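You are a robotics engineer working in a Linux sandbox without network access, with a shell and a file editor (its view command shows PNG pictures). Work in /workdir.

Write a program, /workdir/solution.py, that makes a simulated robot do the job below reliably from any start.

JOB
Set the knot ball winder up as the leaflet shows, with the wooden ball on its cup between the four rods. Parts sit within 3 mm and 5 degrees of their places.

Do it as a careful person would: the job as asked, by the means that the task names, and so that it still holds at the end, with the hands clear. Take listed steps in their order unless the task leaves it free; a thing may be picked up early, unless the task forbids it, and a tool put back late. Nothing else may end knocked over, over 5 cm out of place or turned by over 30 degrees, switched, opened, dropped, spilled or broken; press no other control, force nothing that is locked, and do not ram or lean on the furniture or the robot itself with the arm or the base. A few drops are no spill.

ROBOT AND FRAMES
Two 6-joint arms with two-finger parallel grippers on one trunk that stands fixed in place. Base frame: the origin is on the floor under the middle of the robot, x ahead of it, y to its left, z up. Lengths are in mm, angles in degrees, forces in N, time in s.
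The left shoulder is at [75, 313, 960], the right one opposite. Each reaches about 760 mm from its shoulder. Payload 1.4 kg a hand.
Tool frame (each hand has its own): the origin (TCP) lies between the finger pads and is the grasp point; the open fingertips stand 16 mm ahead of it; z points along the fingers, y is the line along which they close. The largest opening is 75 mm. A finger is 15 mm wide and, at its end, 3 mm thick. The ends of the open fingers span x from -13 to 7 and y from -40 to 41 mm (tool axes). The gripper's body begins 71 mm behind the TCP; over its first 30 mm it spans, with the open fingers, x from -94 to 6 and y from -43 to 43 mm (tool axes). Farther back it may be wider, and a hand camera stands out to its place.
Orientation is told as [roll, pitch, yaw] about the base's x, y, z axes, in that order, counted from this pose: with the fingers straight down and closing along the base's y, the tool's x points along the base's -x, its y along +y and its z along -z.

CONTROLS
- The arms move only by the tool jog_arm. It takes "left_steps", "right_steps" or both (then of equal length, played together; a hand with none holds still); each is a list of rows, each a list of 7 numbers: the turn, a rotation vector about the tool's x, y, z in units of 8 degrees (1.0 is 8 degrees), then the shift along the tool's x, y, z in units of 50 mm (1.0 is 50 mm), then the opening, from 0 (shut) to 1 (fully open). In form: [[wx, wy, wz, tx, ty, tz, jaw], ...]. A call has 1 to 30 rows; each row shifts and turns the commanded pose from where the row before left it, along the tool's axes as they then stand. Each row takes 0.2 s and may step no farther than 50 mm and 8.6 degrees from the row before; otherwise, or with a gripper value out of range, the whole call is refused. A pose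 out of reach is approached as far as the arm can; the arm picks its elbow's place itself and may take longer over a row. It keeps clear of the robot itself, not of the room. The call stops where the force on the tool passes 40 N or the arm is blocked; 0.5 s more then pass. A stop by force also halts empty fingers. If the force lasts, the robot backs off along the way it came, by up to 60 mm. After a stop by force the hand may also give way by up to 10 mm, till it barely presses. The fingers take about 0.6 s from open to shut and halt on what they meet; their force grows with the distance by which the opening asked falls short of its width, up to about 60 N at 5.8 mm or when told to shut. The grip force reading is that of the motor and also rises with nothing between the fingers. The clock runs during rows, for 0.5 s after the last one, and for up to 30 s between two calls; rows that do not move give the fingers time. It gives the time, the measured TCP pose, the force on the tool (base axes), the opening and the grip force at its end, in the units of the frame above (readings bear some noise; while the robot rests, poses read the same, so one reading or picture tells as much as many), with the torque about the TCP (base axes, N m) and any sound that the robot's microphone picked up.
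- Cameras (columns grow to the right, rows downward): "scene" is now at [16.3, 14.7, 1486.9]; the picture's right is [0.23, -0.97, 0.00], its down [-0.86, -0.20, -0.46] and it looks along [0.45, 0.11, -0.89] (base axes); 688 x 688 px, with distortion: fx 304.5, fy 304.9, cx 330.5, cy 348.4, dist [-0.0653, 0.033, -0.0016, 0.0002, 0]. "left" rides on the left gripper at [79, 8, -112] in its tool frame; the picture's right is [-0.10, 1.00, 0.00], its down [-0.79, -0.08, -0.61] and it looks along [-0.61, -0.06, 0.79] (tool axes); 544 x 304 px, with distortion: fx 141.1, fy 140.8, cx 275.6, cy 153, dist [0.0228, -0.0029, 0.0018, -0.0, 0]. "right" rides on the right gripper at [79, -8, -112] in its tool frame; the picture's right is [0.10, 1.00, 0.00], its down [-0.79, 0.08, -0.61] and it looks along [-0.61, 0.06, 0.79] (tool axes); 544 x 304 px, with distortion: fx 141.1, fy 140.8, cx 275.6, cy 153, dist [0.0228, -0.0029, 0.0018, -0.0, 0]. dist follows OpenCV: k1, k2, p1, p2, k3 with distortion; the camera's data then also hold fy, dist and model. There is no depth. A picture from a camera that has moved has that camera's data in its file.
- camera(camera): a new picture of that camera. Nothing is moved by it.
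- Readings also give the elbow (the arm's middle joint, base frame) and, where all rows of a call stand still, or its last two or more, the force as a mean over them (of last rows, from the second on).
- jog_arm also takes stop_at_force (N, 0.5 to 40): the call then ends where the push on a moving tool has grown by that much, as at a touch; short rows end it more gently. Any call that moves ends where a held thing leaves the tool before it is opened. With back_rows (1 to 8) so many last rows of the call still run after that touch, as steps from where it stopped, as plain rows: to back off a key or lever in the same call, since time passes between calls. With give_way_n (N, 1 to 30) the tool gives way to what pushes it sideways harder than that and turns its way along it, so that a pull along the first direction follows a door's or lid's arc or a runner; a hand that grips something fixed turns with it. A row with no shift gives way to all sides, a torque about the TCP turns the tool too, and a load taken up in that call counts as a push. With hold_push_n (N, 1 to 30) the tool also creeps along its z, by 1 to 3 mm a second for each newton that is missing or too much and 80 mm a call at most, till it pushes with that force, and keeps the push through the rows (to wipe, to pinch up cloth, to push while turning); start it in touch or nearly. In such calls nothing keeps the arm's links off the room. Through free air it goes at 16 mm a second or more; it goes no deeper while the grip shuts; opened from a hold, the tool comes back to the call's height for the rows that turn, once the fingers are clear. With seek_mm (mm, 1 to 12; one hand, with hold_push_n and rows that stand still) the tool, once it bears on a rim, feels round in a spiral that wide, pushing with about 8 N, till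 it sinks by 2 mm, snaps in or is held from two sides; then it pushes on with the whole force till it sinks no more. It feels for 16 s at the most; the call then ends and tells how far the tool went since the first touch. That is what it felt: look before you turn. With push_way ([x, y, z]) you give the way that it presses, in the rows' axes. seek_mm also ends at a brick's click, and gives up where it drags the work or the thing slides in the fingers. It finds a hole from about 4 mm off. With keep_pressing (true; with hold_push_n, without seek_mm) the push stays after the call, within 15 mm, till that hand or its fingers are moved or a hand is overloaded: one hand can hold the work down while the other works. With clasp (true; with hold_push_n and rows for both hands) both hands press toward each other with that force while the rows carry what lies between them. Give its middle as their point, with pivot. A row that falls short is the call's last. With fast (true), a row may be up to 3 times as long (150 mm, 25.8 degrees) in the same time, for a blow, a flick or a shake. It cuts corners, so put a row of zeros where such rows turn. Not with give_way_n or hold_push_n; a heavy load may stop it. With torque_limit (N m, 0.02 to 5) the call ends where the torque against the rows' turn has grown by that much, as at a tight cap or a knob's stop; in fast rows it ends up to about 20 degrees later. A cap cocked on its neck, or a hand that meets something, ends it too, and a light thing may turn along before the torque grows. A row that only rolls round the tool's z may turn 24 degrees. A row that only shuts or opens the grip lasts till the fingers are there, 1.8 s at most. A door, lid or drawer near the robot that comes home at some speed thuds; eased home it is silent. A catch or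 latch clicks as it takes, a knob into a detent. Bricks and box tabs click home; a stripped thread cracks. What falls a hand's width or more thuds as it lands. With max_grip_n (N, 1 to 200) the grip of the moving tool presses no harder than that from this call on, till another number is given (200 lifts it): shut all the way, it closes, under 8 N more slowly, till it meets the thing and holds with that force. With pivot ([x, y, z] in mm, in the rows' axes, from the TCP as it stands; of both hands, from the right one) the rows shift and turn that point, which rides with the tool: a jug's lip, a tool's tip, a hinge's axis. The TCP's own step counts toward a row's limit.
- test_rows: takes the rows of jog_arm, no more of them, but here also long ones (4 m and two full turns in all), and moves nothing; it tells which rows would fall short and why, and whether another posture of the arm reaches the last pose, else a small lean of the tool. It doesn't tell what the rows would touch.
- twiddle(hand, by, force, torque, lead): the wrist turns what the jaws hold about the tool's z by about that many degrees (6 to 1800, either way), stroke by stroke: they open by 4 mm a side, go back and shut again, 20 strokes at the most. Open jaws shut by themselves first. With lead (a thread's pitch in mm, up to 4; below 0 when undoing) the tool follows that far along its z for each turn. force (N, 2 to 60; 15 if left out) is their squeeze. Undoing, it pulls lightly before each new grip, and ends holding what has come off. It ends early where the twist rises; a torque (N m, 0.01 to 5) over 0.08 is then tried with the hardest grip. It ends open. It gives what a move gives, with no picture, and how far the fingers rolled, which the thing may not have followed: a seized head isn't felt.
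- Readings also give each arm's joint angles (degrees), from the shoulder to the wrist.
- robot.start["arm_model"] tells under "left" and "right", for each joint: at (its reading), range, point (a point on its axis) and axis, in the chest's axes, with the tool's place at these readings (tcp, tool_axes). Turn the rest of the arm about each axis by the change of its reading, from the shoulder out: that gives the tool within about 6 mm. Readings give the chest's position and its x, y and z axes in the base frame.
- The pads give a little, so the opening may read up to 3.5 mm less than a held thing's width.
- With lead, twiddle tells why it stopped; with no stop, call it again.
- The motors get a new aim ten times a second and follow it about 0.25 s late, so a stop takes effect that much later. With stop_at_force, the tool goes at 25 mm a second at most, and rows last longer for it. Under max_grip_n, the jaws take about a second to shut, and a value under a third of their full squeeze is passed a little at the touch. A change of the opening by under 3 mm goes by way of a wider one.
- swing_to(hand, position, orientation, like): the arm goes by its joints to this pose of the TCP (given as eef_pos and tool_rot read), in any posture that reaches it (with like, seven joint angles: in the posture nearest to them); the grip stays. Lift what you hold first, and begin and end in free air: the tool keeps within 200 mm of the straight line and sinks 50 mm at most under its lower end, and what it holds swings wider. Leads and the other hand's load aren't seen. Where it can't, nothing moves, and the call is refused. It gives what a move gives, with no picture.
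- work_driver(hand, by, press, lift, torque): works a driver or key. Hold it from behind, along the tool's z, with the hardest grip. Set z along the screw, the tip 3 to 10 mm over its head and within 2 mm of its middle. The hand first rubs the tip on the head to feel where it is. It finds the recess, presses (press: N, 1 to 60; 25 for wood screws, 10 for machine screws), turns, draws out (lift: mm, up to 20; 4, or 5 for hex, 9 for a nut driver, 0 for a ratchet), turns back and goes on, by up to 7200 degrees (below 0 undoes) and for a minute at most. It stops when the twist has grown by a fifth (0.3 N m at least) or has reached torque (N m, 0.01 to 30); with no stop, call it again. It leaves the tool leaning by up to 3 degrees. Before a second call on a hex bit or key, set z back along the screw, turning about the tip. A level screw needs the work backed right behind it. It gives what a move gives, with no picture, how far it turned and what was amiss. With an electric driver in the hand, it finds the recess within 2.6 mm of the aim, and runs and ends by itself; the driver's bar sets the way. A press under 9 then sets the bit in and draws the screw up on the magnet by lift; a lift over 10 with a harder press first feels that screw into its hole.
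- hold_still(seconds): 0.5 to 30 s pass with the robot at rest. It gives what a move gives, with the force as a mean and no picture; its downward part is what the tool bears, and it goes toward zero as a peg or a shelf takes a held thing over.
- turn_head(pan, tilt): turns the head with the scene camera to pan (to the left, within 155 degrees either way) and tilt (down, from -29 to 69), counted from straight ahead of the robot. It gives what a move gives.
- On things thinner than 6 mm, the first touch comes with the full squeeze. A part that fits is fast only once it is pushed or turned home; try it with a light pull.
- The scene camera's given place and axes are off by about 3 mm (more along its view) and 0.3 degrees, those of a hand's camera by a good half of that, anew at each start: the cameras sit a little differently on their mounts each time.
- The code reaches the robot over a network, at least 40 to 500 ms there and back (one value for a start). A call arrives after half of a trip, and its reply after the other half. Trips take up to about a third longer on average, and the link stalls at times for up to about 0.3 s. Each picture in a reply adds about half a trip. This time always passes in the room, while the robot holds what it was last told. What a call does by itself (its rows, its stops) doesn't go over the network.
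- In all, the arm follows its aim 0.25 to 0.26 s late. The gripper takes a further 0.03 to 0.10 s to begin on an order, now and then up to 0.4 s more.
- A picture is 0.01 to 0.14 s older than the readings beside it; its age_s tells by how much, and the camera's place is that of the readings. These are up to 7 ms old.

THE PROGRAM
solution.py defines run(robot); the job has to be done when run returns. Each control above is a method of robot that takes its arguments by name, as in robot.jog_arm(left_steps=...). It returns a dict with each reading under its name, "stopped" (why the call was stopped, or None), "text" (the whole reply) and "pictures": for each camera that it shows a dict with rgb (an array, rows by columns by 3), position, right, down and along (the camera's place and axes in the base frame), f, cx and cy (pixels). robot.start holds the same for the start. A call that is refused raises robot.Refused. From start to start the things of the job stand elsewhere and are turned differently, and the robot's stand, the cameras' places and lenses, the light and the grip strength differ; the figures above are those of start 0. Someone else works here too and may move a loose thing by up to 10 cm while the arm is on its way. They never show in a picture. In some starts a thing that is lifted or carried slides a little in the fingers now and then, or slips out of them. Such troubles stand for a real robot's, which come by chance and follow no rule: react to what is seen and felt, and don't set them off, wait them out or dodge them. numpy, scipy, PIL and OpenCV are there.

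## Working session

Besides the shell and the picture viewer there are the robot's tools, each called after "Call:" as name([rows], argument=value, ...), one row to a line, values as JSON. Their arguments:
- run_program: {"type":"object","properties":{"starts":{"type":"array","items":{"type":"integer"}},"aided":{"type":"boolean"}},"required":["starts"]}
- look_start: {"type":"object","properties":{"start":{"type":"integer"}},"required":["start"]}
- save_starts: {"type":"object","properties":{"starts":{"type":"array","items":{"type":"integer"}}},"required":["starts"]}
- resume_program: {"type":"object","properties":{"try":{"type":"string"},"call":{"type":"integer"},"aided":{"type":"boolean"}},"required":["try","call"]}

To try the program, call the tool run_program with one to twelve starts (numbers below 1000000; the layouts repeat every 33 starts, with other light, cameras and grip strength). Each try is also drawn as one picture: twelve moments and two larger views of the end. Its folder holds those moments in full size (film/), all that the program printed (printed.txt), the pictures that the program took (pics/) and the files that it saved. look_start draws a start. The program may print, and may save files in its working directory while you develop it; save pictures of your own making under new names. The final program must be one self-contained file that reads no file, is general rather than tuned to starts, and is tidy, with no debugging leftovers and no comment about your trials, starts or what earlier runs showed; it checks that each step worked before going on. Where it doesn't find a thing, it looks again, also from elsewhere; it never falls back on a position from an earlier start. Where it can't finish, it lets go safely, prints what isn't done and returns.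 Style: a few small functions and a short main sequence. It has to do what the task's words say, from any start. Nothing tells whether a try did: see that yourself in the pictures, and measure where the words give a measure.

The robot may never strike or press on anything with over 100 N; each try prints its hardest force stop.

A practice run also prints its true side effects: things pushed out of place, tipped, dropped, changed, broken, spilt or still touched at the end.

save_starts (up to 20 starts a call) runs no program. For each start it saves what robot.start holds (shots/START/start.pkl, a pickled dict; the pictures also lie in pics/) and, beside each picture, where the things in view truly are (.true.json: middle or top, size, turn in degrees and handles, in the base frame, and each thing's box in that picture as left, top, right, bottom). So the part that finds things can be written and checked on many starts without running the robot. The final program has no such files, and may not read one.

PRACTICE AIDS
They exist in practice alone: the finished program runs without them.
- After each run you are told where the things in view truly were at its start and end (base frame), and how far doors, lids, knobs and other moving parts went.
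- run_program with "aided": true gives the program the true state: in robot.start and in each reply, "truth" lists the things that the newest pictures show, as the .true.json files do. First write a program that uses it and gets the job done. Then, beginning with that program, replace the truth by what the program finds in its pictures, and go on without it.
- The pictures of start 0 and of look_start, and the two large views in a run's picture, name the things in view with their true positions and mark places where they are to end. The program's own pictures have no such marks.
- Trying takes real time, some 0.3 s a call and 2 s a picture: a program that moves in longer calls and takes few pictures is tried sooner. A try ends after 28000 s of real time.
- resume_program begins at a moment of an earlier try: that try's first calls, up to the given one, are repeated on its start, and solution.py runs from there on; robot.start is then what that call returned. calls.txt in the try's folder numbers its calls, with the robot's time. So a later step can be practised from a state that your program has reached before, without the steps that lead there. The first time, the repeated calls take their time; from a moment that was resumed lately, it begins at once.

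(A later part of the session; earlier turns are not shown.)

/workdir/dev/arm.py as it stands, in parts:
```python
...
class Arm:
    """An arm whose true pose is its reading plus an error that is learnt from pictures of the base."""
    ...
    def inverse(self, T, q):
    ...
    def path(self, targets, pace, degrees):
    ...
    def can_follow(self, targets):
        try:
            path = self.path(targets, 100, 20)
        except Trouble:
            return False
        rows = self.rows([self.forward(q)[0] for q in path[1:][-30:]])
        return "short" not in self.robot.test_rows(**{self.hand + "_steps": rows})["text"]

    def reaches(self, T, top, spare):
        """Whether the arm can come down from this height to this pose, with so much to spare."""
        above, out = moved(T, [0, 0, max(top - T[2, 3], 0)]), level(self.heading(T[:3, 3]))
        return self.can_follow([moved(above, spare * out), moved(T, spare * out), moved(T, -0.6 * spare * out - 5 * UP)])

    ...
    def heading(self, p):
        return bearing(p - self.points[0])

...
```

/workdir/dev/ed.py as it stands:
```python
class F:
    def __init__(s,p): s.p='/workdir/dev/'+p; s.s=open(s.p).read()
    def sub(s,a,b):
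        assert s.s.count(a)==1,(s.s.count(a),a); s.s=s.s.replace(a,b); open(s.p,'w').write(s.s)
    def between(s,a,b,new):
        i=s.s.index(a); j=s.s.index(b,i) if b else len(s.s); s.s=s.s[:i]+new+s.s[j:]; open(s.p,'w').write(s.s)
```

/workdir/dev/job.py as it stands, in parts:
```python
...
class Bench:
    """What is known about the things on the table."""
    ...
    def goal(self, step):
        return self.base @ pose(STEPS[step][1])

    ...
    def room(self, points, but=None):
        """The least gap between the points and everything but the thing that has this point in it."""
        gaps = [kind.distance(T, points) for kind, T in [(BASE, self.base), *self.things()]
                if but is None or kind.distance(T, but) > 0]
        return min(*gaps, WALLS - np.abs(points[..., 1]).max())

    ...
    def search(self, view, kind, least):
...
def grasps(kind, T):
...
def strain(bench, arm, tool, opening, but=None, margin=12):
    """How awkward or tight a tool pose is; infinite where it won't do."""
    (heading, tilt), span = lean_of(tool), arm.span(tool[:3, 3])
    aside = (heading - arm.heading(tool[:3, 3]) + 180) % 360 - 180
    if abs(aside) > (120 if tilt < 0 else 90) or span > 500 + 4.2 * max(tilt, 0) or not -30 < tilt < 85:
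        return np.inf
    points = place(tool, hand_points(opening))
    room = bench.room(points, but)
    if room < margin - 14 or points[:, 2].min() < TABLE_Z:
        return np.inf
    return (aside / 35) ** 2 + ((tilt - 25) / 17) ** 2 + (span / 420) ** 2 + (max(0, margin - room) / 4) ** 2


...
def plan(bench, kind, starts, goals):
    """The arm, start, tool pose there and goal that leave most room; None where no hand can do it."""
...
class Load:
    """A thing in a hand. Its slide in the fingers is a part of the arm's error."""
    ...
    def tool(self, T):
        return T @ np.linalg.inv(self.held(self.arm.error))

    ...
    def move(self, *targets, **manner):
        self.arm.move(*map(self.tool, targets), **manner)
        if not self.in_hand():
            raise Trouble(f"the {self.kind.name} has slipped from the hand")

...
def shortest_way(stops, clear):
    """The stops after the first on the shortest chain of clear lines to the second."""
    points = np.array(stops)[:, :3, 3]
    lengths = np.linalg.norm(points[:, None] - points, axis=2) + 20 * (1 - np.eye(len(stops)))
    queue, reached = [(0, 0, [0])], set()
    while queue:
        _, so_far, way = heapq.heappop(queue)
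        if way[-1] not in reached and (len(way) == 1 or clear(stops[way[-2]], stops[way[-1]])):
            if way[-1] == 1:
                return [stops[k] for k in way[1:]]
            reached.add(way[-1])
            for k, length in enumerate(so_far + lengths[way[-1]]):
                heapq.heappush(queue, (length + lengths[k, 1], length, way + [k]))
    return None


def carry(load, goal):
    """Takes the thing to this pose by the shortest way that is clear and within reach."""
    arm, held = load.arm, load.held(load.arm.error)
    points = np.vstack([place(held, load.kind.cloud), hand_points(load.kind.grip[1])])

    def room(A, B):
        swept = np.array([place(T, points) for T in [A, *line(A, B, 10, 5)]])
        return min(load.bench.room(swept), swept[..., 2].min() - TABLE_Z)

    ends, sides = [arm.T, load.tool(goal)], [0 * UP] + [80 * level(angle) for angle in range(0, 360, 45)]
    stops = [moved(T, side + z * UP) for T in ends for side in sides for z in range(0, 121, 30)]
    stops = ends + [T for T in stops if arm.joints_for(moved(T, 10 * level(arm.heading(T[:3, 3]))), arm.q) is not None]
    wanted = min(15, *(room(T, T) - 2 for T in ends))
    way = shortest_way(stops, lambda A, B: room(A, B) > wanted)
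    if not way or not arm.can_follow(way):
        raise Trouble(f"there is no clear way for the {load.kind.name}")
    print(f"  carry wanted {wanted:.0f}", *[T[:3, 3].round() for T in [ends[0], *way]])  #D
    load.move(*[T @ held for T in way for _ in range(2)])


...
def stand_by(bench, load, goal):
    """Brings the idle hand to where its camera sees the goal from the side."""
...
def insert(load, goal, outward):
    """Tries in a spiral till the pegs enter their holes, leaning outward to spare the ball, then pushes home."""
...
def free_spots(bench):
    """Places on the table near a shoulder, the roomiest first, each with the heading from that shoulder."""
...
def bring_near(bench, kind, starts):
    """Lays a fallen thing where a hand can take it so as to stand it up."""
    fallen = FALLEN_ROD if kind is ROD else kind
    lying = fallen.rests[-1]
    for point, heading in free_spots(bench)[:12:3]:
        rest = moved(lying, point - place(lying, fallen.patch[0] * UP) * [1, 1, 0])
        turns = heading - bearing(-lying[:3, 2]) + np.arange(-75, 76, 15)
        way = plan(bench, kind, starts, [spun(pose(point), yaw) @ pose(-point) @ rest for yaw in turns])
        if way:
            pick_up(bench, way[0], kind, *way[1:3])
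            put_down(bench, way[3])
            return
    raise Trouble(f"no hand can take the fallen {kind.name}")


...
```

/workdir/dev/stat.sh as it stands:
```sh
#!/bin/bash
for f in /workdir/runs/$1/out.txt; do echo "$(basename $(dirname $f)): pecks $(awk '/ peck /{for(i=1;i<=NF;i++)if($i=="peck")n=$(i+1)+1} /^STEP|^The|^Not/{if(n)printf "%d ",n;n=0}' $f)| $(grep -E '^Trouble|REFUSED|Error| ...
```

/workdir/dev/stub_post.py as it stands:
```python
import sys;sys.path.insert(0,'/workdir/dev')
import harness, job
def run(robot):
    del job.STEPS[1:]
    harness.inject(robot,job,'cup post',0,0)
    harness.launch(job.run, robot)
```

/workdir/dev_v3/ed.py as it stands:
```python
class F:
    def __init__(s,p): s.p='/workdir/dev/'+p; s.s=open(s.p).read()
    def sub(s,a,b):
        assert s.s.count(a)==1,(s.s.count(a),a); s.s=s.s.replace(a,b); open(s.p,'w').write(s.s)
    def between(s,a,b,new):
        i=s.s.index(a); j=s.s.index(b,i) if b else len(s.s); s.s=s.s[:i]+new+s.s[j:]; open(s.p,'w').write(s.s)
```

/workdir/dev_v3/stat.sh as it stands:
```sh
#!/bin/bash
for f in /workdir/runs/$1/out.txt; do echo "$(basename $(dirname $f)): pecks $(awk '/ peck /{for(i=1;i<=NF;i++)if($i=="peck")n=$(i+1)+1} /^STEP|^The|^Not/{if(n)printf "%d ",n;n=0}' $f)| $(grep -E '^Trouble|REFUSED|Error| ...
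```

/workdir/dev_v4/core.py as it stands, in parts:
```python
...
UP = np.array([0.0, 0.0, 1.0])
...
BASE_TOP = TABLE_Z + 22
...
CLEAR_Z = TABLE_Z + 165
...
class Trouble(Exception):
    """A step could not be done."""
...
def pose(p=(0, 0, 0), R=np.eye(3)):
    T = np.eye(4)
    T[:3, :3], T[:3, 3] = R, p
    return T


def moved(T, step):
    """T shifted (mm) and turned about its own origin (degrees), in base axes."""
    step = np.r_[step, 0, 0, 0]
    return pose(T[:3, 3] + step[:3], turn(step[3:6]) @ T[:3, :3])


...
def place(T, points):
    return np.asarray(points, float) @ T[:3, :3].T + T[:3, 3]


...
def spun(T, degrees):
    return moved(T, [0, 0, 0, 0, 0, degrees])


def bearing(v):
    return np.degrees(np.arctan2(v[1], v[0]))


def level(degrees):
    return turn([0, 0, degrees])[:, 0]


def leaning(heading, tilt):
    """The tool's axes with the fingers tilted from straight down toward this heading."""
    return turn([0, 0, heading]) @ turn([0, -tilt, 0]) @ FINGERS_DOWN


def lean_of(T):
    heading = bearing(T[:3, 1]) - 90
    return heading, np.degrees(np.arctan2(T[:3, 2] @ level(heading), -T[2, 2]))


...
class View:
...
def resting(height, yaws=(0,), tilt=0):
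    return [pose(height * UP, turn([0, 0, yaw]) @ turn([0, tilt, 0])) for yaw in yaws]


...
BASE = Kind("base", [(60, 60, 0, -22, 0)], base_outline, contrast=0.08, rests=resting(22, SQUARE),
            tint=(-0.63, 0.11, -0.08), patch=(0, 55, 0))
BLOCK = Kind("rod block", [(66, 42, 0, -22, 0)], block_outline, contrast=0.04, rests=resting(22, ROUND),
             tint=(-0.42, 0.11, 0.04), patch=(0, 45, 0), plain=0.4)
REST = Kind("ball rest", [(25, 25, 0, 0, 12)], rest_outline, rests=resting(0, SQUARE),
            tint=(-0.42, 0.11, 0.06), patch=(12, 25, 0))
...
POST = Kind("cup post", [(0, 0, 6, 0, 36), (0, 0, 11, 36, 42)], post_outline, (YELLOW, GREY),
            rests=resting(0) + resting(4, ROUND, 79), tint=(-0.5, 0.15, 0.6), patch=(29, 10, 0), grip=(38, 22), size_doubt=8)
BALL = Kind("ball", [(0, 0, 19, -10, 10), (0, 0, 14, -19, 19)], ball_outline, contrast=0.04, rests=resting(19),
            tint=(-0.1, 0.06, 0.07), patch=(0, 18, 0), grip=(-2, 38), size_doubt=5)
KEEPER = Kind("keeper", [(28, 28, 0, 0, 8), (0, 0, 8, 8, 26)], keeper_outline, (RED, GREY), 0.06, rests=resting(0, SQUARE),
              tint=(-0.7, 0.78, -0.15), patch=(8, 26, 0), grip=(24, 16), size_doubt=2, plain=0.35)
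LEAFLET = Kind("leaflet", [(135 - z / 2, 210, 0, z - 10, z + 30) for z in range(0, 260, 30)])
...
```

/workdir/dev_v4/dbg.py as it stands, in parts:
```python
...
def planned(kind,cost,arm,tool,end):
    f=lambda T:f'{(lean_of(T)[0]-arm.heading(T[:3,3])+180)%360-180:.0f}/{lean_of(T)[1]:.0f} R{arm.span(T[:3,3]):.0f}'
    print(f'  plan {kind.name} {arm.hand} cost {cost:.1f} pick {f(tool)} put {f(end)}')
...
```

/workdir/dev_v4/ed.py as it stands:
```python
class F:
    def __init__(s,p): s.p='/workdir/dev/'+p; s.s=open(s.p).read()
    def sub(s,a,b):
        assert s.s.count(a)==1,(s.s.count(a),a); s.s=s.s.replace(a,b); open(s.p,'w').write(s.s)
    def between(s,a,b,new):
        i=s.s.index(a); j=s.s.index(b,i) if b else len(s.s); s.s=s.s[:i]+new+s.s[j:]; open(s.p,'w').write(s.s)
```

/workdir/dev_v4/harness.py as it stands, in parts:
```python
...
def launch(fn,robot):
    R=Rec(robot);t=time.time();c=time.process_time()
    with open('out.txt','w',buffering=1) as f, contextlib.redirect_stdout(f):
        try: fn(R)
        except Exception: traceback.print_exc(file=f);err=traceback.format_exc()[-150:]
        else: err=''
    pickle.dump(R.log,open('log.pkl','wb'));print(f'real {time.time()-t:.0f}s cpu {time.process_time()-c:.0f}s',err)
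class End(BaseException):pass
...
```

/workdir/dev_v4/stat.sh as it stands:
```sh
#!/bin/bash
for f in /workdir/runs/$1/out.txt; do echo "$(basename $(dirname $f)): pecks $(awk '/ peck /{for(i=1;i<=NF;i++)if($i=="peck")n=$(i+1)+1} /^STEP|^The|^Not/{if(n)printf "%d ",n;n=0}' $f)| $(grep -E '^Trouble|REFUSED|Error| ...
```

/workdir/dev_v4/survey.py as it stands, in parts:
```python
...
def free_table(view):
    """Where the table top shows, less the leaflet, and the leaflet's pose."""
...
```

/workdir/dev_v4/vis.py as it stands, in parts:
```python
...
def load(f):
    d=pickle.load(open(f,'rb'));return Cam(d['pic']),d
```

Call:
run_program(starts=[3003,3004,3006,3008,3009,3011,3016,3018,3022,3026], aided=true)

```text
start 3003: the program ran to its end; ended at 197 s after 113 calls; force stops 0; side effects: none; picture: runs/032_start3003/film.png
truly, at the start (base frame, mm): winding rod middle [568.0, 234.0, 805.0], turned -90.0 degrees; winding rod middle [569.0, 186.0, 805.0], turned -90.0 degrees; winding rod middle [520.0, 233.0, 805.0], turned -90.0 degrees; winding rod middle [521.0, 185.0, 805.0], turned -90.0 degrees; cup post middle [455.0, 87.0, 761.0], turned 54.0 degrees; wooden ball middle [549.0, -89.0, 759.0], turned 157.0 degrees; keeper plate middle [460.0, -156.0, 753.0], turned 124.0 degrees; cord end fuser cord middle [429.0, 691.0, 760.0]; fuser plunger middle [280.0, 850.0, 886.0], slid to -0.0 (shut 0.0, open 22.0); ball rest middle [555.0, -135.0, 746.0], turned -90.0 degrees; cord end fuser middle [350.0, 850.0, 813.0], turned 180.0 degrees
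truly, at the end (base frame, mm): winding rod middle [568.0, 234.0, 805.0], turned -90.0 degrees; winding rod middle [569.0, 186.0, 805.0], turned -90.0 degrees; winding rod middle [520.0, 233.0, 805.0], turned -90.0 degrees; winding rod middle [521.0, 185.0, 805.0], turned -90.0 degrees; cup post middle [495.0, 15.0, 768.0], turned 0.0 degrees; wooden ball middle [549.0, -89.0, 759.0], turned 157.0 degrees; keeper plate middle [460.0, -156.0, 753.0], turned 124.0 degrees; rod block middle [520.0, 209.0, 751.0], turned -90.0 degrees
truly, parts that move: fuser plunger slides from 0 (shut) to 22 (open) mm: -0 at the start, -0 to -0 on the way, -0 at the end
real 359s cpu 54s

start 3004: the program ran to its end; ended at 197 s after 119 calls; force stops 0; side effects: none; picture: runs/032_start3004/film.png
truly, at the start (base frame, mm): winding rod middle [534.0, 80.0, 805.0], turned -76.0 degrees; winding rod middle [546.0, 33.0, 805.0], turned -76.0 degrees; winding rod middle [488.0, 68.0, 805.0], turned -76.0 degrees; winding rod middle [499.0, 22.0, 805.0], turned -76.0 degrees; cup post middle [546.0, 150.0, 761.0], turned 44.0 degrees; wooden ball middle [423.0, -296.0, 759.0], turned -137.0 degrees; keeper plate middle [412.0, -197.0, 753.0], turned -21.0 degrees; cord end fuser plug middle [430.0, 503.0, 830.0], turned 180.0 degrees; fuser plunger middle [280.0, 750.0, 886.0], slid to -0.0 (shut 0.0, open 22.0); cord end fuser cord middle [429.0, 591.0, 760.0]; cord end fuser middle [350.0, 750.0, 813.0], turned 180.0 degrees; fuser power key middle [425.0, 780.0, 792.0], slid to -0.0 (shut 0.0, open 2.0)
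truly, at the end (base frame, mm): winding rod middle [534.0, 80.0, 805.0], turned -76.0 degrees; winding rod middle [546.0, 33.0, 805.0], turned -76.0 degrees; winding rod middle [488.0, 68.0, 805.0], turned -76.0 degrees; winding rod middle [499.0, 22.0, 805.0], turned -76.0 degrees; cup post middle [495.0, -85.0, 768.0], turned 12.0 degrees; wooden ball middle [423.0, -296.0, 759.0], turned -137.0 degrees; keeper plate middle [412.0, -197.0, 753.0], turned -21.0 degrees; ball rest middle [555.0, -235.0, 746.0], turned -90.0 degrees
truly, parts that move: fuser plunger slides from 0 (shut) to 22 (open) mm: -0 at the start, -0 to -0 on the way, -0 at the end; fuser power key slides from 0 (shut) to 2 (open) mm: -0 at the start, -0 to -0 on the way, -0 at the end
real 386s cpu 77s

start 3006: the program ran to its end; ended at 194 s after 101 calls; force stops 0; side effects: none; picture: runs/032_start3006/film.png
truly, at the start (base frame, mm): winding rod middle [514.0, 194.0, 805.0], turned -118.0 degrees; winding rod middle [491.0, 152.0, 805.0], turned -118.0 degrees; winding rod middle [471.0, 217.0, 805.0], turned -118.0 degrees; winding rod middle [449.0, 174.0, 805.0], turned -118.0 degrees; cup post middle [337.0, 136.0, 761.0], turned -14.0 degrees; wooden ball middle [518.0, -61.0, 759.0], turned 146.0 degrees; keeper plate middle [526.0, 68.0, 753.0], turned -171.0 degrees; rod block middle [460.0, 196.0, 751.0], turned -118.0 degrees; ball rest middle [455.0, -135.0, 746.0], turned -90.0 degrees; leaflet middle [682.0, -87.0, 873.0], turned -88.0 degrees
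truly, at the end (base frame, mm): winding rod middle [514.0, 194.0, 805.0], turned -118.0 degrees; winding rod middle [491.0, 152.0, 805.0], turned -118.0 degrees; winding rod middle [471.0, 217.0, 805.0], turned -118.0 degrees; winding rod middle [449.0, 174.0, 805.0], turned -118.0 degrees; cup post middle [395.0, 14.0, 768.0], turned -14.0 degrees; wooden ball middle [518.0, -61.0, 759.0], turned 146.0 degrees; keeper plate middle [526.0, 68.0, 753.0], turned -171.0 degrees; rod block middle [460.0, 196.0, 751.0], turned -118.0 degrees; ball rest middle [455.0, -135.0, 746.0], turned -90.0 degrees
real 309s cpu 53s

start 3008: the program ran to its end; ended at 203 s after 89 calls; force stops 0; side effects: none; picture: runs/032_start3008/film.png
truly, at the start (base frame, mm): winding rod middle [407.0, 181.0, 805.0], turned -59.0 degrees; winding rod middle [431.0, 140.0, 805.0], turned -59.0 degrees; winding rod middle [365.0, 157.0, 805.0], turned -59.0 degrees; winding rod middle [390.0, 115.0, 805.0], turned -59.0 degrees; cup post middle [503.0, 31.0, 761.0], turned 99.0 degrees; wooden ball middle [332.0, -237.0, 759.0], turned -127.0 degrees; keeper plate middle [547.0, -94.0, 753.0], turned 87.0 degrees; cord end fuser plug middle [330.0, 553.0, 830.0], turned 180.0 degrees; cord end fuser cord middle [329.0, 641.0, 760.0]; fuser plunger middle [180.0, 800.0, 886.0], slid to -0.0 (shut 0.0, open 22.0); ball rest middle [455.0, -185.0, 746.0], turned -90.0 degrees; rod block middle [378.0, 136.0, 751.0], turned -59.0 degrees; cord end fuser middle [250.0, 800.0, 813.0], turned 180.0 degrees; fuser power key middle [325.0, 830.0, 792.0], slid to -0.0 (shut 0.0, open 2.0)
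truly, at the end (base frame, mm): winding rod middle [407.0, 181.0, 805.0], turned -59.0 degrees; winding rod middle [431.0, 140.0, 805.0], turned -59.0 degrees; winding rod middle [365.0, 157.0, 805.0], turned -59.0 degrees; winding rod middle [390.0, 115.0, 805.0], turned -59.0 degrees; cup post middle [395.0, -35.0, 768.0], turned 118.0 degrees; wooden ball middle [332.0, -237.0, 759.0], turned -127.0 degrees; keeper plate middle [547.0, -94.0, 753.0], turned 87.0 degrees; rod block middle [378.0, 136.0, 751.0], turned -59.0 degrees; ball rest middle [455.0, -185.0, 746.0], turned -90.0 degrees; cord end fuser cord middle [329.0, 641.0, 760.0]
truly, parts that move: fuser plunger slides from 0 (shut) to 22 (open) mm: -0 at the start, -0 to -0 on the way, -0 at the end; fuser power key slides from 0 (shut) to 2 (open) mm: -0 at the start, -0 to -0 on the way, -0 at the end
real 382s cpu 74s

start 3009: the program ran to its end; ended at 229 s after 118 calls; force stops 0; side effects: none; picture: runs/032_start3009/film.png
truly, at the start (base frame, mm): winding rod middle [518.0, 134.0, 805.0], turned -91.0 degrees; winding rod middle [517.0, 86.0, 805.0], turned -91.0 degrees; winding rod middle [470.0, 134.0, 805.0], turned -91.0 degrees; winding rod middle [469.0, 86.0, 805.0], turned -91.0 degrees; cup post middle [649.0, 163.0, 761.0], turned -20.0 degrees; wooden ball middle [427.0, -206.0, 767.0], turned -71.0 degrees; keeper plate middle [481.0, -364.0, 753.0], turned -103.0 degrees; rod block middle [469.0, 110.0, 751.0], turned -91.0 degrees; cord end fuser plug middle [430.0, 503.0, 830.0], turned 180.0 degrees; ball rest middle [427.0, -206.0, 746.0], turned -71.0 degrees
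truly, at the end (base frame, mm): winding rod middle [518.0, 134.0, 805.0], turned -91.0 degrees; winding rod middle [517.0, 86.0, 805.0], turned -91.0 degrees; winding rod middle [470.0, 134.0, 805.0], turned -91.0 degrees; winding rod middle [469.0, 86.0, 805.0], turned -91.0 degrees; cup post middle [495.0, -85.0, 768.0], turned -31.0 degrees; wooden ball middle [427.0, -206.0, 767.0], turned -71.0 degrees; keeper plate middle [481.0, -364.0, 753.0], turned -103.0 degrees; ball rest middle [427.0, -206.0, 746.0], turned -71.0 degrees; rod block middle [469.0, 110.0, 751.0], turned -91.0 degrees
real 387s cpu 57s

start 3011: the program ran to its end; ended at 201 s after 94 calls; force stops 0; side effects: none; picture: runs/032_start3011/film.png
truly, at the start (base frame, mm): winding rod middle [487.0, 194.0, 805.0], turned -85.0 degrees; winding rod middle [491.0, 146.0, 805.0], turned -85.0 degrees; winding rod middle [439.0, 190.0, 805.0], turned -85.0 degrees; winding rod middle [443.0, 142.0, 805.0], turned -85.0 degrees; cup post middle [589.0, -17.0, 761.0], turned -180.0 degrees; wooden ball middle [423.0, -180.0, 759.0], turned 103.0 degrees; keeper plate middle [405.0, -279.0, 753.0], turned -161.0 degrees; rod block middle [441.0, 166.0, 751.0], turned -85.0 degrees; ball rest middle [505.0, -185.0, 746.0], turned -90.0 degrees
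truly, at the end (base frame, mm): winding rod middle [487.0, 194.0, 805.0], turned -85.0 degrees; winding rod middle [491.0, 146.0, 805.0], turned -85.0 degrees; winding rod middle [439.0, 190.0, 805.0], turned -85.0 degrees; winding rod middle [443.0, 142.0, 805.0], turned -85.0 degrees; cup post middle [445.0, -35.0, 768.0], turned -161.0 degrees; wooden ball middle [423.0, -180.0, 759.0], turned 103.0 degrees; keeper plate middle [405.0, -279.0, 753.0], turned -161.0 degrees; rod block middle [441.0, 166.0, 751.0], turned -85.0 degrees; ball rest middle [505.0, -185.0, 746.0], turned -90.0 degrees
real 358s cpu 54s

start 3016: the program ran to its end; ended at 173 s after 100 calls; force stops 0; side effects: none; picture: runs/032_start3016/film.png
truly, at the start (base frame, mm): winding rod middle [510.0, 186.0, 805.0], turned -100.0 degrees; winding rod middle [502.0, 139.0, 805.0], turned -100.0 degrees; winding rod middle [463.0, 194.0, 805.0], turned -100.0 degrees; winding rod middle [455.0, 147.0, 805.0], turned -100.0 degrees; cup post middle [495.0, -105.0, 761.0], turned -164.0 degrees; wooden ball middle [392.0, -239.0, 767.0], turned -85.0 degrees; keeper plate middle [480.0, -180.0, 753.0], turned -27.0 degrees; cord end fuser plug middle [380.0, 553.0, 830.0], turned 180.0 degrees; cord end fuser cord middle [379.0, 641.0, 760.0]; ball rest middle [392.0, -239.0, 746.0], turned -85.0 degrees; cord end fuser middle [300.0, 800.0, 813.0], turned 180.0 degrees; rod block middle [459.0, 170.0, 751.0], turned -100.0 degrees; fuser power key middle [375.0, 830.0, 792.0], slid to -0.0 (shut 0.0, open 2.0)
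truly, at the end (base frame, mm): winding rod middle [510.0, 186.0, 805.0], turned -100.0 degrees; winding rod middle [502.0, 139.0, 805.0], turned -100.0 degrees; winding rod middle [463.0, 194.0, 805.0], turned -100.0 degrees; winding rod middle [455.0, 147.0, 805.0], turned -100.0 degrees; cup post middle [445.0, -35.0, 768.0], turned -136.0 degrees; wooden ball middle [392.0, -239.0, 767.0], turned -85.0 degrees; keeper plate middle [480.0, -180.0, 753.0], turned -27.0 degrees; ball rest middle [392.0, -239.0, 746.0], turned -85.0 degrees; rod block middle [459.0, 170.0, 751.0], turned -100.0 degrees
truly, parts that move: fuser power key slides from 0 (shut) to 2 (open) mm: -0 at the start, -0 to -0 on the way, -0 at the end
real 326s cpu 55s

start 3018: the program ran to its end; ended at 370 s after 208 calls; force stops 0; side effects: none; picture: runs/032_start3018/film.png
truly, at the start (base frame, mm): winding rod middle [311.0, 185.0, 805.0], turned -99.0 degrees; winding rod middle [304.0, 138.0, 805.0], turned -99.0 degrees; winding rod middle [264.0, 193.0, 805.0], turned -99.0 degrees; winding rod middle [256.0, 145.0, 805.0], turned -99.0 degrees; cup post middle [341.0, 337.0, 761.0], turned -91.0 degrees; wooden ball middle [292.0, -235.0, 759.0], turned -132.0 degrees; keeper plate middle [395.0, -52.0, 753.0], turned -121.0 degrees; rod block middle [260.0, 169.0, 751.0], turned -99.0 degrees; ball rest middle [355.0, -135.0, 746.0], turned -90.0 degrees; leaflet middle [614.0, -54.0, 873.0], turned -87.0 degrees; cord end fuser cord middle [229.0, 691.0, 760.0]
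truly, at the end (base frame, mm): winding rod middle [311.0, 185.0, 805.0], turned -99.0 degrees; winding rod middle [304.0, 138.0, 805.0], turned -99.0 degrees; winding rod middle [264.0, 193.0, 805.0], turned -99.0 degrees; winding rod middle [256.0, 145.0, 805.0], turned -99.0 degrees; cup post middle [295.0, 15.0, 768.0], turned -71.0 degrees; wooden ball middle [292.0, -235.0, 759.0], turned -132.0 degrees; keeper plate middle [395.0, -52.0, 753.0], turned -121.0 degrees; rod block middle [260.0, 169.0, 751.0], turned -99.0 degrees; ball rest middle [355.0, -135.0, 746.0], turned -90.0 degrees
real 581s cpu 143s

start 3022: the program ran to its end; ended at 176 s after 111 calls; force stops 0; side effects: none; picture: runs/032_start3022/film.png
truly, at the start (base frame, mm): winding rod middle [496.0, 118.0, 805.0], turned -84.0 degrees; winding rod middle [501.0, 71.0, 805.0], turned -84.0 degrees; winding rod middle [448.0, 113.0, 805.0], turned -84.0 degrees; winding rod middle [453.0, 66.0, 805.0], turned -84.0 degrees; cup post middle [502.0, 180.0, 761.0], turned -110.0 degrees; wooden ball middle [474.0, -344.0, 759.0], turned 152.0 degrees; keeper plate middle [420.0, -197.0, 753.0], turned 111.0 degrees; cord end fuser plug middle [430.0, 503.0, 830.0], turned 180.0 degrees; fuser plunger middle [280.0, 750.0, 886.0], slid to -0.0 (shut 0.0, open 22.0); cord end fuser cord middle [429.0, 591.0, 760.0]; cord end fuser middle [350.0, 750.0, 813.0], turned 180.0 degrees; rod block middle [451.0, 89.0, 751.0], turned -84.0 degrees; ball rest middle [555.0, -235.0, 746.0], turned -90.0 degrees; fuser power key middle [425.0, 780.0, 792.0], slid to -0.0 (shut 0.0, open 2.0)
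truly, at the end (base frame, mm): winding rod middle [496.0, 118.0, 805.0], turned -84.0 degrees; winding rod middle [501.0, 71.0, 805.0], turned -84.0 degrees; winding rod middle [448.0, 113.0, 805.0], turned -84.0 degrees; winding rod middle [453.0, 66.0, 805.0], turned -84.0 degrees; cup post middle [495.0, -85.0, 768.0], turned -122.0 degrees; wooden ball middle [474.0, -344.0, 759.0], turned 152.0 degrees; keeper plate middle [420.0, -197.0, 753.0], turned 111.0 degrees; rod block middle [451.0, 89.0, 751.0], turned -84.0 degrees; ball rest middle [555.0, -235.0, 746.0], turned -90.0 degrees
truly, parts that move: fuser plunger slides from 0 (shut) to 22 (open) mm: -0 at the start, -0 to -0 on the way, -0 at the end; fuser power key slides from 0 (shut) to 2 (open) mm: -0 at the start, -0 to -0 on the way, -0 at the end
real 293s cpu 54s

start 3026: the program ran to its end; ended at 553 s after 354 calls; force stops 0; side effects: none; picture: runs/032_start3026/film.png
truly, at the start (base frame, mm): winding rod middle [523.0, 190.0, 805.0], turned -87.0 degrees; winding rod middle [526.0, 142.0, 805.0], turned -87.0 degrees; winding rod middle [475.0, 188.0, 805.0], turned -87.0 degrees; winding rod middle [478.0, 140.0, 805.0], turned -87.0 degrees; cup post middle [331.0, 233.0, 761.0], turned 168.0 degrees; wooden ball middle [529.0, -192.0, 759.0], turned 114.0 degrees; keeper plate middle [330.0, -184.0, 753.0], turned 30.0 degrees; ball rest middle [455.0, -135.0, 746.0], turned -90.0 degrees; rod block middle [477.0, 164.0, 751.0], turned -87.0 degrees; leaflet middle [675.0, 25.0, 873.0], turned -91.0 degrees
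truly, at the end (base frame, mm): winding rod middle [523.0, 190.0, 805.0], turned -87.0 degrees; winding rod middle [526.0, 142.0, 805.0], turned -87.0 degrees; winding rod middle [475.0, 188.0, 805.0], turned -87.0 degrees; winding rod middle [478.0, 140.0, 805.0], turned -87.0 degrees; cup post middle [394.0, 334.0, 748.0], turned 92.0 degrees; wooden ball middle [529.0, -192.0, 759.0], turned 114.0 degrees; keeper plate middle [330.0, -184.0, 753.0], turned 30.0 degrees; rod block middle [477.0, 164.0, 751.0], turned -87.0 degrees; ball rest middle [455.0, -135.0, 746.0], turned -90.0 degrees
real 763s cpu 243s
```

```bash
cd /workdir; dev/stat.sh '032_*' | cut -c1-420; for f in runs/032_*/out.txt; do echo $(basename $(dirname $f)) $(grep 'plan cup' $f | tail -n +2 | cut -c16- | tr '\n' ';'); done; dev/lg 032_start3026 5 130 | grep -vE 'inspect|seen (rod|keeper|ball|base)|watch' | sed -n '12,60p'
```

```text
032_start3003: pecks 2 | Trouble: the cup post has slipped from the hand;
032_start3004: pecks 1 | Trouble: the cup post has slipped from the hand;
032_start3006: pecks 2 | Trouble: the cup post has slipped from the hand;
032_start3008: pecks 1 | Trouble: the cup post has slipped from the hand;
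032_start3009: pecks 3 | Trouble: the cup post has slipped from the hand;
032_start3011: pecks 1 | Trouble: the cup post has slipped from the hand;
032_start3016: pecks 1 | Trouble: the cup post has slipped from the hand;
032_start3018: pecks 1 | Trouble: the cup post has slipped from the hand;Trouble: there is no clear way for the cup post;Trouble: there is no clear way for the cup post;
032_start3022: pecks 1 | Trouble: the cup post has slipped from the hand;
032_start3026: pecks | Trouble: the cup post has slipped from the hand;Trouble: no hand can take the fallen cup post;Trouble: no hand can take the fallen cup post;Trouble: no hand can take the fallen cup post;Trouble: no hand can take the fallen cup post;Trouble: no hand can take the fallen cup post;Trouble: no hand can take the fallen cup post;Trouble: no hand can take the fallen cup post;Trouble: no hand can take t
032_start3003 right cost 7.2 pick 47/35 R551 put 5/35 R536;
032_start3004 left cost 5.3 pick 7/35 R508 put 1/35 R581;
032_start3006 left cost 2.4 pick -10/20 R323 put 0/20 R440;
032_start3008 right cost 3.6 pick -17/25 R548 put 2/25 R425;
032_start3009 left cost 6.6 pick -17/40 R595 put 2/40 R578;
032_start3011 right cost 5.5 pick -9/40 R591 put 4/40 R461;
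032_start3016 left cost 8.2 pick -27/40 R592 put 1/40 R512;
032_start3018 left cost 19.1 pick -75/-15 R290 put 10/64 R359; left cost 17.8 pick -70/-24 R295 put 11/55 R359; left cost 18.3 pick -68/-27 R299 put 0/52 R358;
032_start3022 left cost 5.9 pick -15/40 R443 put 2/40 R569;
032_start3026 left cost 5.7 pick 39/3 R219 put -0/3 R312;
INJECT drop cup post [328.5 238.3 778.8]
 carry wanted 15 [325 238 822] [389 17 830]
Trouble: the cup post has slipped from the hand
 #49 seen cup post 0.95 0.35 err [2.1 0 0 ] tilt 79/79
 placed [] stock [0, 1, 2, 3]
STEP cup post
 #50 seen cup post 0.95 0.36 err [2.1 0.1 0 ] tilt 79/79
 #52 seen cup post 0.89 0.36 err [1.3 2.9 0 ] tilt 79/79
Trouble: no hand can take the fallen cup post
 #94 seen cup post 0.95 0.36 err [2 0.1 0 ] tilt 79/79
 placed [] stock [0, 1, 2, 3]
STEP cup post
 #95 seen cup post 0.96 0.36 err [2 0.1 0 ] tilt 79/79
 #97 seen cup post 0.90 0.36 err [1.2 3 0 ] tilt 79/79
 plan cup post left cost 5.7 pick 39/3 R219 put -0/3 R312
 #130 locate cup post 0.82/52 [-0.4 -1.1 -0.2 0 ] err [0.8 1.9 -0.2] tilt 79/79
 #132 locate cup post 0.88/50 [-0.3 -0.1 -0.2 -0.4] err [0.4 1.9 -0.3] tilt 79/79
 #134 locate cup post 0.85/48 [0.1 -0.2 -0.1 -0.2] err [0.5 1.8 -0.3] tilt 79/79
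 #136 locate cup post 0.78/46 [-0.1 0.3 0.1 0.2] err [0.5 2 -0.2] tilt 79/79
 settle 3 [1.3 -1 -0.7] [3.1 9.5 6.5 11.9 6.5 4.8] [-0.9 0 -0.9 4.9 1.7 -0.6]
 #141 gripped 20.5 [-0.7 0.1 0.6]
 carry wanted 15 [269 242 798] [368 339 790]
 set down [2.7 -0.2 -0.9 0 -0.9 -0.2] [-0.6 -0.6 2.7]
STEP cup post
 #152 seen cup post 0.97 0.34 err [2.7 0 0 ] tilt 79/79
 #154 seen cup post 0.91 0.22 err [1.4 3.5 0 ] tilt 79/79
Trouble: no hand can take the fallen cup post
 #180 seen cup post 0.96 0.34 err [2.8 0 0 ] tilt 79/79
 placed [] stock [0, 1, 2, 3]
STEP cup post
 #181 seen cup post 0.96 0.34 err [2.7 -0.1 0 ] tilt 79/79
 #183 seen cup post 0.88 0.22 err [1.4 3.4 0 ] tilt 79/79
Trouble: no hand can take the fallen cup post
 #209 seen cup post 0.96 0.34 err [2.7 -0.1 0 ] tilt 79/79
 placed [] stock [0, 1, 2, 3]
STEP cup post
 #210 seen cup post 0.96 0.33 err [2.7 0.1 0 ] tilt 79/79
 #212 seen cup post 0.90 0.24 err [1.7 2.9 0 ] tilt 79/79
Trouble: no hand can take the fallen cup post
 #238 seen cup post 0.96 0.34 err [2.8 0 0 ] tilt 79/79
 placed [] stock [0, 1, 2, 3]
STEP cup post
 #239 seen cup post 0.96 0.34 err [2.6 0 0 ] tilt 79/79
 #241 seen cup post 0.89 0.24 err [1.3 2.5 0 ] tilt 79/79
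Trouble: no hand can take the fallen cup post
 #267 seen cup post 0.96 0.34 err [2.7 -0.1 0 ] tilt 79/79
 placed [] stock [0, 1, 2, 3]
STEP cup post
 #268 seen cup post 0.97 0.34 err [2.6 0 0 ] tilt 79/79
```

```bash
cd /workdir/dev; python3 - <<'E'
import pickle,collections,re,glob,numpy as np
C=collections.Counter()
for d in glob.glob('/workdir/runs/03[12]_*'):
    L=pickle.load(open(d+'/log.pkl','rb'))
    for n,kw,r in L:
        if n=='test_rows' and 'short' in r['text']: C[re.sub(r'-?\d+(\.\d+)?','N',r['text'])[:330]]+=1
for k,v in C.most_common(5):print(v,k)
L=pickle.load(open('/workdir/runs/032_start3026/log.pkl','rb'))
print([ (i,L[i][2]['text'][:150]) for i in (155,160)]);print(sum(L[i][0]=='test_rows' for i in range(154,180)))
m=L[0][2]['arm_model']['left'];print(m['range']);print(np.round(m['point']).tolist(),np.round(m['tcp']),m['at'])
E
./lg 032_start3018 3 130 | sed -n '7,30p'
```

```text
30 left hand would fall short: row N, N, N (row N: the arm would meet the robot's body; short by N mm and N degrees; no clear posture reaches the last pose from here; it does with the tool turned by [N, N, N] degrees about the base axes)
30 right hand would fall short: row N, N, N, N (row N: the arm would meet the other arm; short by N mm and N degrees; no clear posture reaches the last pose from here; it does with the tool turned by [N, N, N] degrees about the base axes)
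9 left hand would fall short: row N, N (row N: the arm would meet the robot's body; short by N mm and N degrees; no clear posture reaches the last pose from here; it does with the tool turned by [N, N, N] degrees about the base axes)
8 right hand would fall short: row N, N (row N: the arm would meet the robot's body; short by N mm and N degrees; no clear posture reaches the last pose from here)
6 right hand would fall short: row N, N (row N: the arm would meet the robot's body; short by N mm and N degrees; no clear posture reaches the last pose from here; it does with the tool turned by [N, N, N] degrees about the base axes)
[(155, 't: 234.4\nleft_eef_pos: [254.4, 297.1, 1037.5]\nleft_tool_rot: [0.1, -30.8, -1.6]\nleft_contact_force: [1.9, -0.9, 0.8]\nleft_ft_torque: [0.06, 0.03, 0.1]'), (160, 'every row is in reach')]
14
[[-148.0, 173.0], [-88.0, 118.0], [0.0, 0.0], [2.0, 175.0], [-88.0, 88.0], [2.0, 178.0], [-118.0, 118.0]]
[[60.0, 300.0, -41.0], [80.0, 296.0, 0.0], [80.0, 296.0, 0.0], [104.0, 292.0, 263.0], [351.0, 248.0, 290.0], [390.0, 242.0, 216.0], [351.0, 248.0, 181.0]] [308. 247.  49.] [10.05, 5.3, 0.0, 92.3, 81.96, 89.52, 9.99]
Trouble: the cup post has slipped from the hand
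 placed [] stock [0, 1, 2, 3]
STEP cup post
 plan cup post left cost 19.1 pick -75/-15 R290 put 10/64 R359
 #77 gripped 20.6 [0 0.6 0.9]
Trouble: there is no clear way for the cup post
 carry wanted 14 [349 303 826] [349 303 792]
 set down [1.3 0.1 -0.6 -0.1 -0.1 0 ] [1.5 -0.7 3.9]
 placed [] stock [0, 1, 2, 3]
STEP cup post
 plan cup post left cost 17.8 pick -70/-24 R295 put 11/55 R359
 #124 gripped 20.9 [0.7 0.2 1 ]
Trouble: there is no clear way for the cup post
 carry wanted 15 [357 302 824] [356 303 794]
 set down [1.5 0 -0.7 0 -0.5 0 ] [-1 -0.2 3.9]
 placed [] stock [0, 1, 2, 3]
STEP cup post
 plan cup post left cost 18.3 pick -68/-27 R299 put 0/52 R358
 #171 gripped 20.9 [0.5 0 0.4]
 carry wanted 15 [361 303 801] [418 246 861] [290 25 858] [290 25 828]
 stand by cost 7.2 across 91 gap 48 hind 0.0 [-40, 190, 125]
 guesses [29.1 28.7 -9.8] slid [-1.3 3 0.5] err [-0.3 -0.7 0.8] tilt 3/3
 #194 peck 0 [0.1 0.6 3.7] [0.2 1.3 -6.3] [-0.7 -1.2 2.2]
 pressed [1.6 -2.3 0.7 -0.9 -0.9 0.1] [-3.8 5.8 10.7]
```

```bash
cd /workdir/dev; cat > fake.py <<'E'
import sys,pickle,os,json;sys.path.insert(0,'/workdir/dev')
import harness,dbg,job
from job import *
class Fake:
    class Refused(Exception):pass
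    n=0;truth=None
    def __init__(s,n=0):s.start=pickle.load(open(f'/workdir/shots/{n}/start.pkl','rb'))
    def test_rows(s,**k):s.n+=1;return {'text':'ok'}
def parked(arm):
    arm.q=arm.inverse(pose([250,arm.points[0,1],1040],leaning(0,30)),np.array([0,5,92,50,90,0.]))[0];arm.read=arm.command=arm.T
def bench_for(n):
    """a bench from the truth of scenes/n"""
    b=Bench(Fake(0));[parked(a) for a in b.arms]
    s=pickle.load(open(f'/workdir/scenes/{n}/scene0.pkl','rb'));view=View(s['pic']);b.table,leaf=free_table(view)
    b.loose={} if leaf is None else {LEAFLET:leaf};seen=dbg.seen;dbg.seen=lambda *a:None
    b.base=b.search(view,BASE,0.3);b.base[2,3]=BASE_TOP
    for kind in (BLOCK,KEEPER,REST,BALL,POST):b.loose[kind]=b.search(view,kind,0.25)
    dbg.seen=seen;return b
E
cat > /tmp/c.py <<'E'
import sys;sys.path.insert(0,'/workdir/dev')
from fake import *
arm=Arm(Fake(),'left');parked(arm)
print('rows tilt; per span 220,300,380,460,540: aside 0,30,60,75,90,105,120,135 (# ok at z=755 and 905, . low only)')
for tilt in (-42,-36,-30,-24,-16,0,20,46,55,64):
    line_=''
    for span in (220,300,380,460,540):
        for aside in (0,30,60,75,90,105,120,135):
            ok=[]
            for z in (755,905):
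                T=pose(np.r_[arm.points[0,:2]+[span,0],z],leaning(aside,tilt));arm0=arm.q
                try: arm.path([T],100,20);ok.append(1)
                except Trouble: ok.append(0)
            line_+='#' if all(ok) else '.' if ok[0] else ' '
        line_+='|'
    print(f'{tilt:4d}',line_)
E
time python3 /tmp/c.py
```

```text
rows tilt; per span 220,300,380,460,540: aside 0,30,60,75,90,105,120,135 (# ok at z=755 and 905, . low only)
 -42 ..######| ..#####|  ..### |    .## |     ## |
 -36 .#######|..######|  .#### |    ### |     .# |
 -30 ########|..##### |  .#### |   .### |     .# |
 -24 ########|.###### |...#### |   .### |     .# |
 -16 ########|####### |..##### |  ..### |     .# |
   0 ####### |####### |####### |..##### |     .. |
  20 ######  |######  |######  |#####.  |#...    |
  46   ##    |#####   |#####   |####.   |###.    |
  55   ##    |####    |####    |####.   |###.    |
  64   #     | ###    |####    |####    |###.    |
real	0m18.176s
user	0m12.242s
sys	0m0.133s
```

```bash
cd /workdir/dev; python3 - <<'E'
from ed import F
f=F('job.py')
f.sub('''    if abs(aside) > (120 if tilt < 0 else 90) or span > 500 + 4.2 * max(tilt, 0) or not -30 < tilt < 85:''',
'''    if abs(aside) > (135 if tilt < 0 else 100) or span > 540 + 3.2 * max(tilt, 0) or not -45 < tilt < 85:''')
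f.sub('''        turns = heading - bearing(-lying[:3, 2]) + np.arange(-75, 76, 15)
''','''        turns = heading - bearing(lying[:3, 2]) + np.array([-105, -90, -75, 75, 90, 105])
''')
f.sub('''    """Lays a fallen thing where a hand can take it so as to stand it up."""''','''    """Lays a fallen thing crosswise before a shoulder, where that hand can take it so as to stand it up."""''')
f.sub('''    """The stops after the first on the shortest chain of clear lines to the second."""''','''    """The stops after the first on the shortest clear chain of them to the second."""''')
f.sub('''(len(way) == 1 or clear(stops[way[-2]], stops[way[-1]])):''','''(len(way) == 1 or clear([stops[k] for k in way])):''')
f.sub('''    way = shortest_way(stops, lambda A, B: room(A, B) > wanted)
    if not way or not arm.can_follow(way):
''','''    way = shortest_way(stops, lambda way: room(*way[-2:]) > wanted and arm.can_follow(way[1:]))
    if not way:
''')
E
cat > tlying.py <<'E'
"""offline: can a lying post be stood up?  tlying.py layouts..."""
from fake import *
import time,io,contextlib,collections
rng=np.random.default_rng(int(sys.argv[1]));LOG=[]
dbg.planned=lambda kind,cost,arm,tool,end:LOG.append(f'{arm.hand[0]}{cost:.0f}:'+'>'.join(f'{(lean_of(T)[0]-arm.heading(T[:3,3])+180)%360-180:.0f}/{lean_of(T)[1]:.0f}' for T in (tool,end)))
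def go(arm,*targets,**k):arm.q=arm.path(targets,25,5)[-1];arm.read=arm.command=arm.T;arm.width=20
Arm.move=go
def pick(bench,arm,kind,start,tool):
    arm.move(moved(tool,[0,0,max(CLEAR_Z-tool[2,3],60)]),tool);bench.load=Load(bench,arm,kind,start);del bench.loose[kind];bench.load.move(moved(start,40*UP))
def put(bench,goal):carry(bench.load,moved(goal,[0,0,30]));bench.load.move(goal);bench.load=None;bench.loose[POST]=goal
job.pick_up,job.put_down=pick,put
C=collections.Counter()
for n in sys.argv[2:]:
    b=bench_for(n);home=b.loose.pop(POST)[:3,3]
    for k in range(6):
        b.loose.pop(POST,None);b.load=None
        while 1:
            p=home+rng.uniform(40,100)*level(rng.uniform(0,360))
            if b.room(np.array([p+10*UP]))>30 and b.table[int(p[0]-140)//2,int(p[1]+460)//2]:break
        T=moved(resting(4,[rng.uniform(0,360)],79)[0],p);b.loose[POST]=T;LOG.clear();t=time.time()
        try:
            with contextlib.redirect_stdout(io.StringIO()):
                for _ in range(2):
                    [parked(a) for a in b.arms];goals=[spun(b.goal(0),y) for y in range(0,360,10)]
                    way=plan(b,POST,[b.loose[POST]],goals)
                    if way:break
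                    bring_near(b,POST,[b.loose[POST]])
                else: raise Trouble('twice')
                pick(b,way[0],POST,way[1],way[2]);carry(b.load,moved(way[3],40*UP));b.watcher=None;stand_by(b,b.load,way[3]);r='ok' if b.watcher else 'no watcher'
        except Trouble as e:r=str(e)
        C[r,len(LOG)]+=1
        if r!='ok' or os.environ.get('V'):print(n,p.round()[:2],'base',b.base[:2,3].round(),round(bearing(T[:3,2])),LOG,r,f'{time.time()-t:.0f}s',flush=True)
print(C)
E
export OMP_NUM_THREADS=1 OPENBLAS_NUM_THREADS=1; (V=1 python3 tlying.py 1 2 6 15 > /tmp/l1.txt 2>&1 &); time V=1 python3 tlying.py 2 23 8 11; sleep 5; cat /tmp/l1.txt
```

```text
23 [313. 290.] base [395.  19.] -67 ['l15:-58/-15>0/64'] ok 2s
23 [293. 210.] base [395.  19.] -98 ['l16:-69/-15>0/64'] ok 2s
23 [378. 254.] base [395.  19.] 99 ['l30:-80/42>-89/-37'] ok 4s
23 [257. 207.] base [395.  19.] 54 ['l16:70/-15>0/64'] ok 2s
23 [298. 179.] base [395.  19.] 152 ['l25:-1/36>-89/-43'] ok 4s
23 [267. 288.] base [395.  19.] 67 ['r13:-3/48>-89/48'] no hand can take the fallen cup post 4s
8 [ 605. -106.] base [445. -32.] 115 [] no hand can take the fallen cup post 3s
8 [604.  31.] base [445. -32.] -42 ['l20:-15/45>74/45'] no hand can take the fallen cup post 13s
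8 [637. -79.] base [445. -32.] -128 ['r26:33/45>-94/-34'] ok 3s
8 [639. -71.] base [445. -32.] 158 ['r36:-47/45>-94/-34'] ok 2s
8 [547.  56.] base [445. -32.] -172 ['r42:-30/36>-104/-43'] ok 2s
8 [633.  18.] base [445. -32.] 14 [] no hand can take the fallen cup post 1s
11 [451.  99.] base [554. -35.] -37 ['l7:-9/24>74/24', 'l11:74/24>74/24'] twice 5s
11 [448.  23.] base [554. -35.] -84 ['r27:-120/-15>2/64'] ok 3s
11 [454.  38.] base [554. -35.] -138 ['l22:-100/-15>4/64'] ok 2s
11 [599.  61.] base [554. -35.] 82 [] no hand can take the fallen cup post 1s
11 [454.  49.] base [554. -35.] 15 ['l11:45/27>74/27', 'l11:74/24>74/24'] twice 5s
11 [617.  84.] base [554. -35.] 107 [] no hand can take the fallen cup post 1s
Counter({('ok', 1): 10, ('no hand can take the fallen cup post', 0): 4, ('no hand can take the fallen cup post', 1): 2, ('twice', 2): 2})
2 [427.  83.] base [449. -33.] 52 [] no hand can take the fallen cup post 1s
2 [323. 194.] base [449. -33.] 152 ['l29:-7/36>-109/-43'] ok 3s
2 [304. 121.] base [449. -33.] 48 ['l18:78/-15>1/64'] ok 3s
2 [378. 166.] base [449. -33.] 94 ['l23:112/-15>1/64'] ok 3s
2 [343. 188.] base [449. -33.] 175 ['l25:19/48>-109/-31'] ok 5s
2 [389. 153.] base [449. -33.] -11 ['l7:12/27>74/27', 'l10:74/24>-74/24'] twice 3s
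6 [700. 211.] base [495. -84.] -136 [] no hand can take the fallen cup post 3s
6 [582. 108.] base [495. -84.] -30 ['l22:-9/42>-74/42', 'l11:-74/24>-74/24'] twice 2s
6 [606. 157.] base [495. -84.] 165 [] no hand can take the fallen cup post 4s
6 [620. 130.] base [495. -84.] -53 ['l15:-34/48>-74/48', 'l11:-74/24>-74/24'] twice 4s
6 [643. 240.] base [495. -84.] -58 [] no hand can take the fallen cup post 3s
6 [577. 159.] base [495. -84.] -89 [] no hand can take the fallen cup post 5s
15 [362. 299.] base [294.  19.] -114 [] no hand can take the fallen cup post 1s
15 [372. 425.] base [294.  19.] -71 ['l19:-87/-21>21/58'] ok 3s
15 [386. 369.] base [294.  19.] -52 ['l15:-59/-15>21/64'] ok 3s
15 [407. 279.] base [294.  19.] 170 ['l20:-8/48>-79/-31'] ok 5s
real	1m41.413s
user	1m18.730s
sys	0m3.987s
```

```bash
cd /workdir/dev; cat > /tmp/c.py <<'E'
import sys;sys.path.insert(0,'/workdir/dev')
from fake import *
for n in (2,6):
    b=bench_for(n);b.loose.pop(POST)
    sp=free_spots(b)[:12:3];print([(p[:2].tolist(),round(h)) for p,h in sp])
    p,h=sp[0];arm=min(b.arms,key=lambda a:a.span(p));print(arm.hand,arm.span(p))
    for rel in (75,90,105,-75):
        T=moved(resting(4,[h+rel],79)[0],p);b.loose[POST]=T
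        for tool in grasps(POST,T):
            tl=lean_of(tool)[1]
            if round(tl) not in (-15,-24,45):continue
            c=strain(b,arm,tool,42,place(T,38*UP))
            ends=[spun(b.goal(0),y)@np.linalg.inv(T)@tool for y in range(0,360,10)]
            cs=[strain(b,arm,e,32,place(T,38*UP)) for e in ends]
            if c<np.inf: print(rel,round(tl),round(c,1),arm.reaches(tool,CLEAR_Z,8),'goal',round(lean_of(ends[0])[1]),sum(np.isfinite(cs)),sum(arm.reaches(e,CLEAR_Z,8) for e,k in zip(ends,cs) if k<np.inf))
E
python3 /tmp/c.py
```

```text
[([420.0, 300.0], 0), ([420.0, -320.0], -3), ([420.0, 260.0], -6), ([440.0, 320.0], 3)]
left 359.9800213567414
75 45 6.2 True goal 124 0 0
75 -24 19.1 True goal -103 0 0
75 -15 16.3 True goal -94 0 0
90 45 8.0 True goal 124 0 0
90 -24 16.6 True goal -103 0 0
90 -15 13.8 True goal -94 0 0
105 45 10.2 False goal 124 0 0
105 -24 14.3 True goal -103 0 0
105 -15 11.6 True goal -94 0 0
-75 -24 13.0 True goal 55 19 15
-75 -15 10.3 True goal 64 13 12
-75 45 6.2 True goal 124 0 0
-75 -24 24.8 True goal -103 0 0
-75 -15 16.3 True goal -94 0 0
[([460.0, 300.0], 0), ([480.0, 300.0], 0), ([500.0, 300.0], 0), ([500.0, 260.0], -5)]
left 399.9800192209606
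75 45 6.4 True goal 124 0 0
75 -24 19.3 True goal -103 0 0
75 -15 16.4 True goal -94 0 0
90 45 8.2 True goal 124 0 0
90 -24 17.6 True goal -103 0 0
90 -15 13.9 True goal -94 0 0
105 -24 15.7 True goal -103 0 0
105 -15 11.7 True goal -94 0 0
-75 45 6.4 True goal 124 0 0
-75 -24 24.9 True goal -103 0 0
-75 -15 16.4 True goal -94 0 0
```

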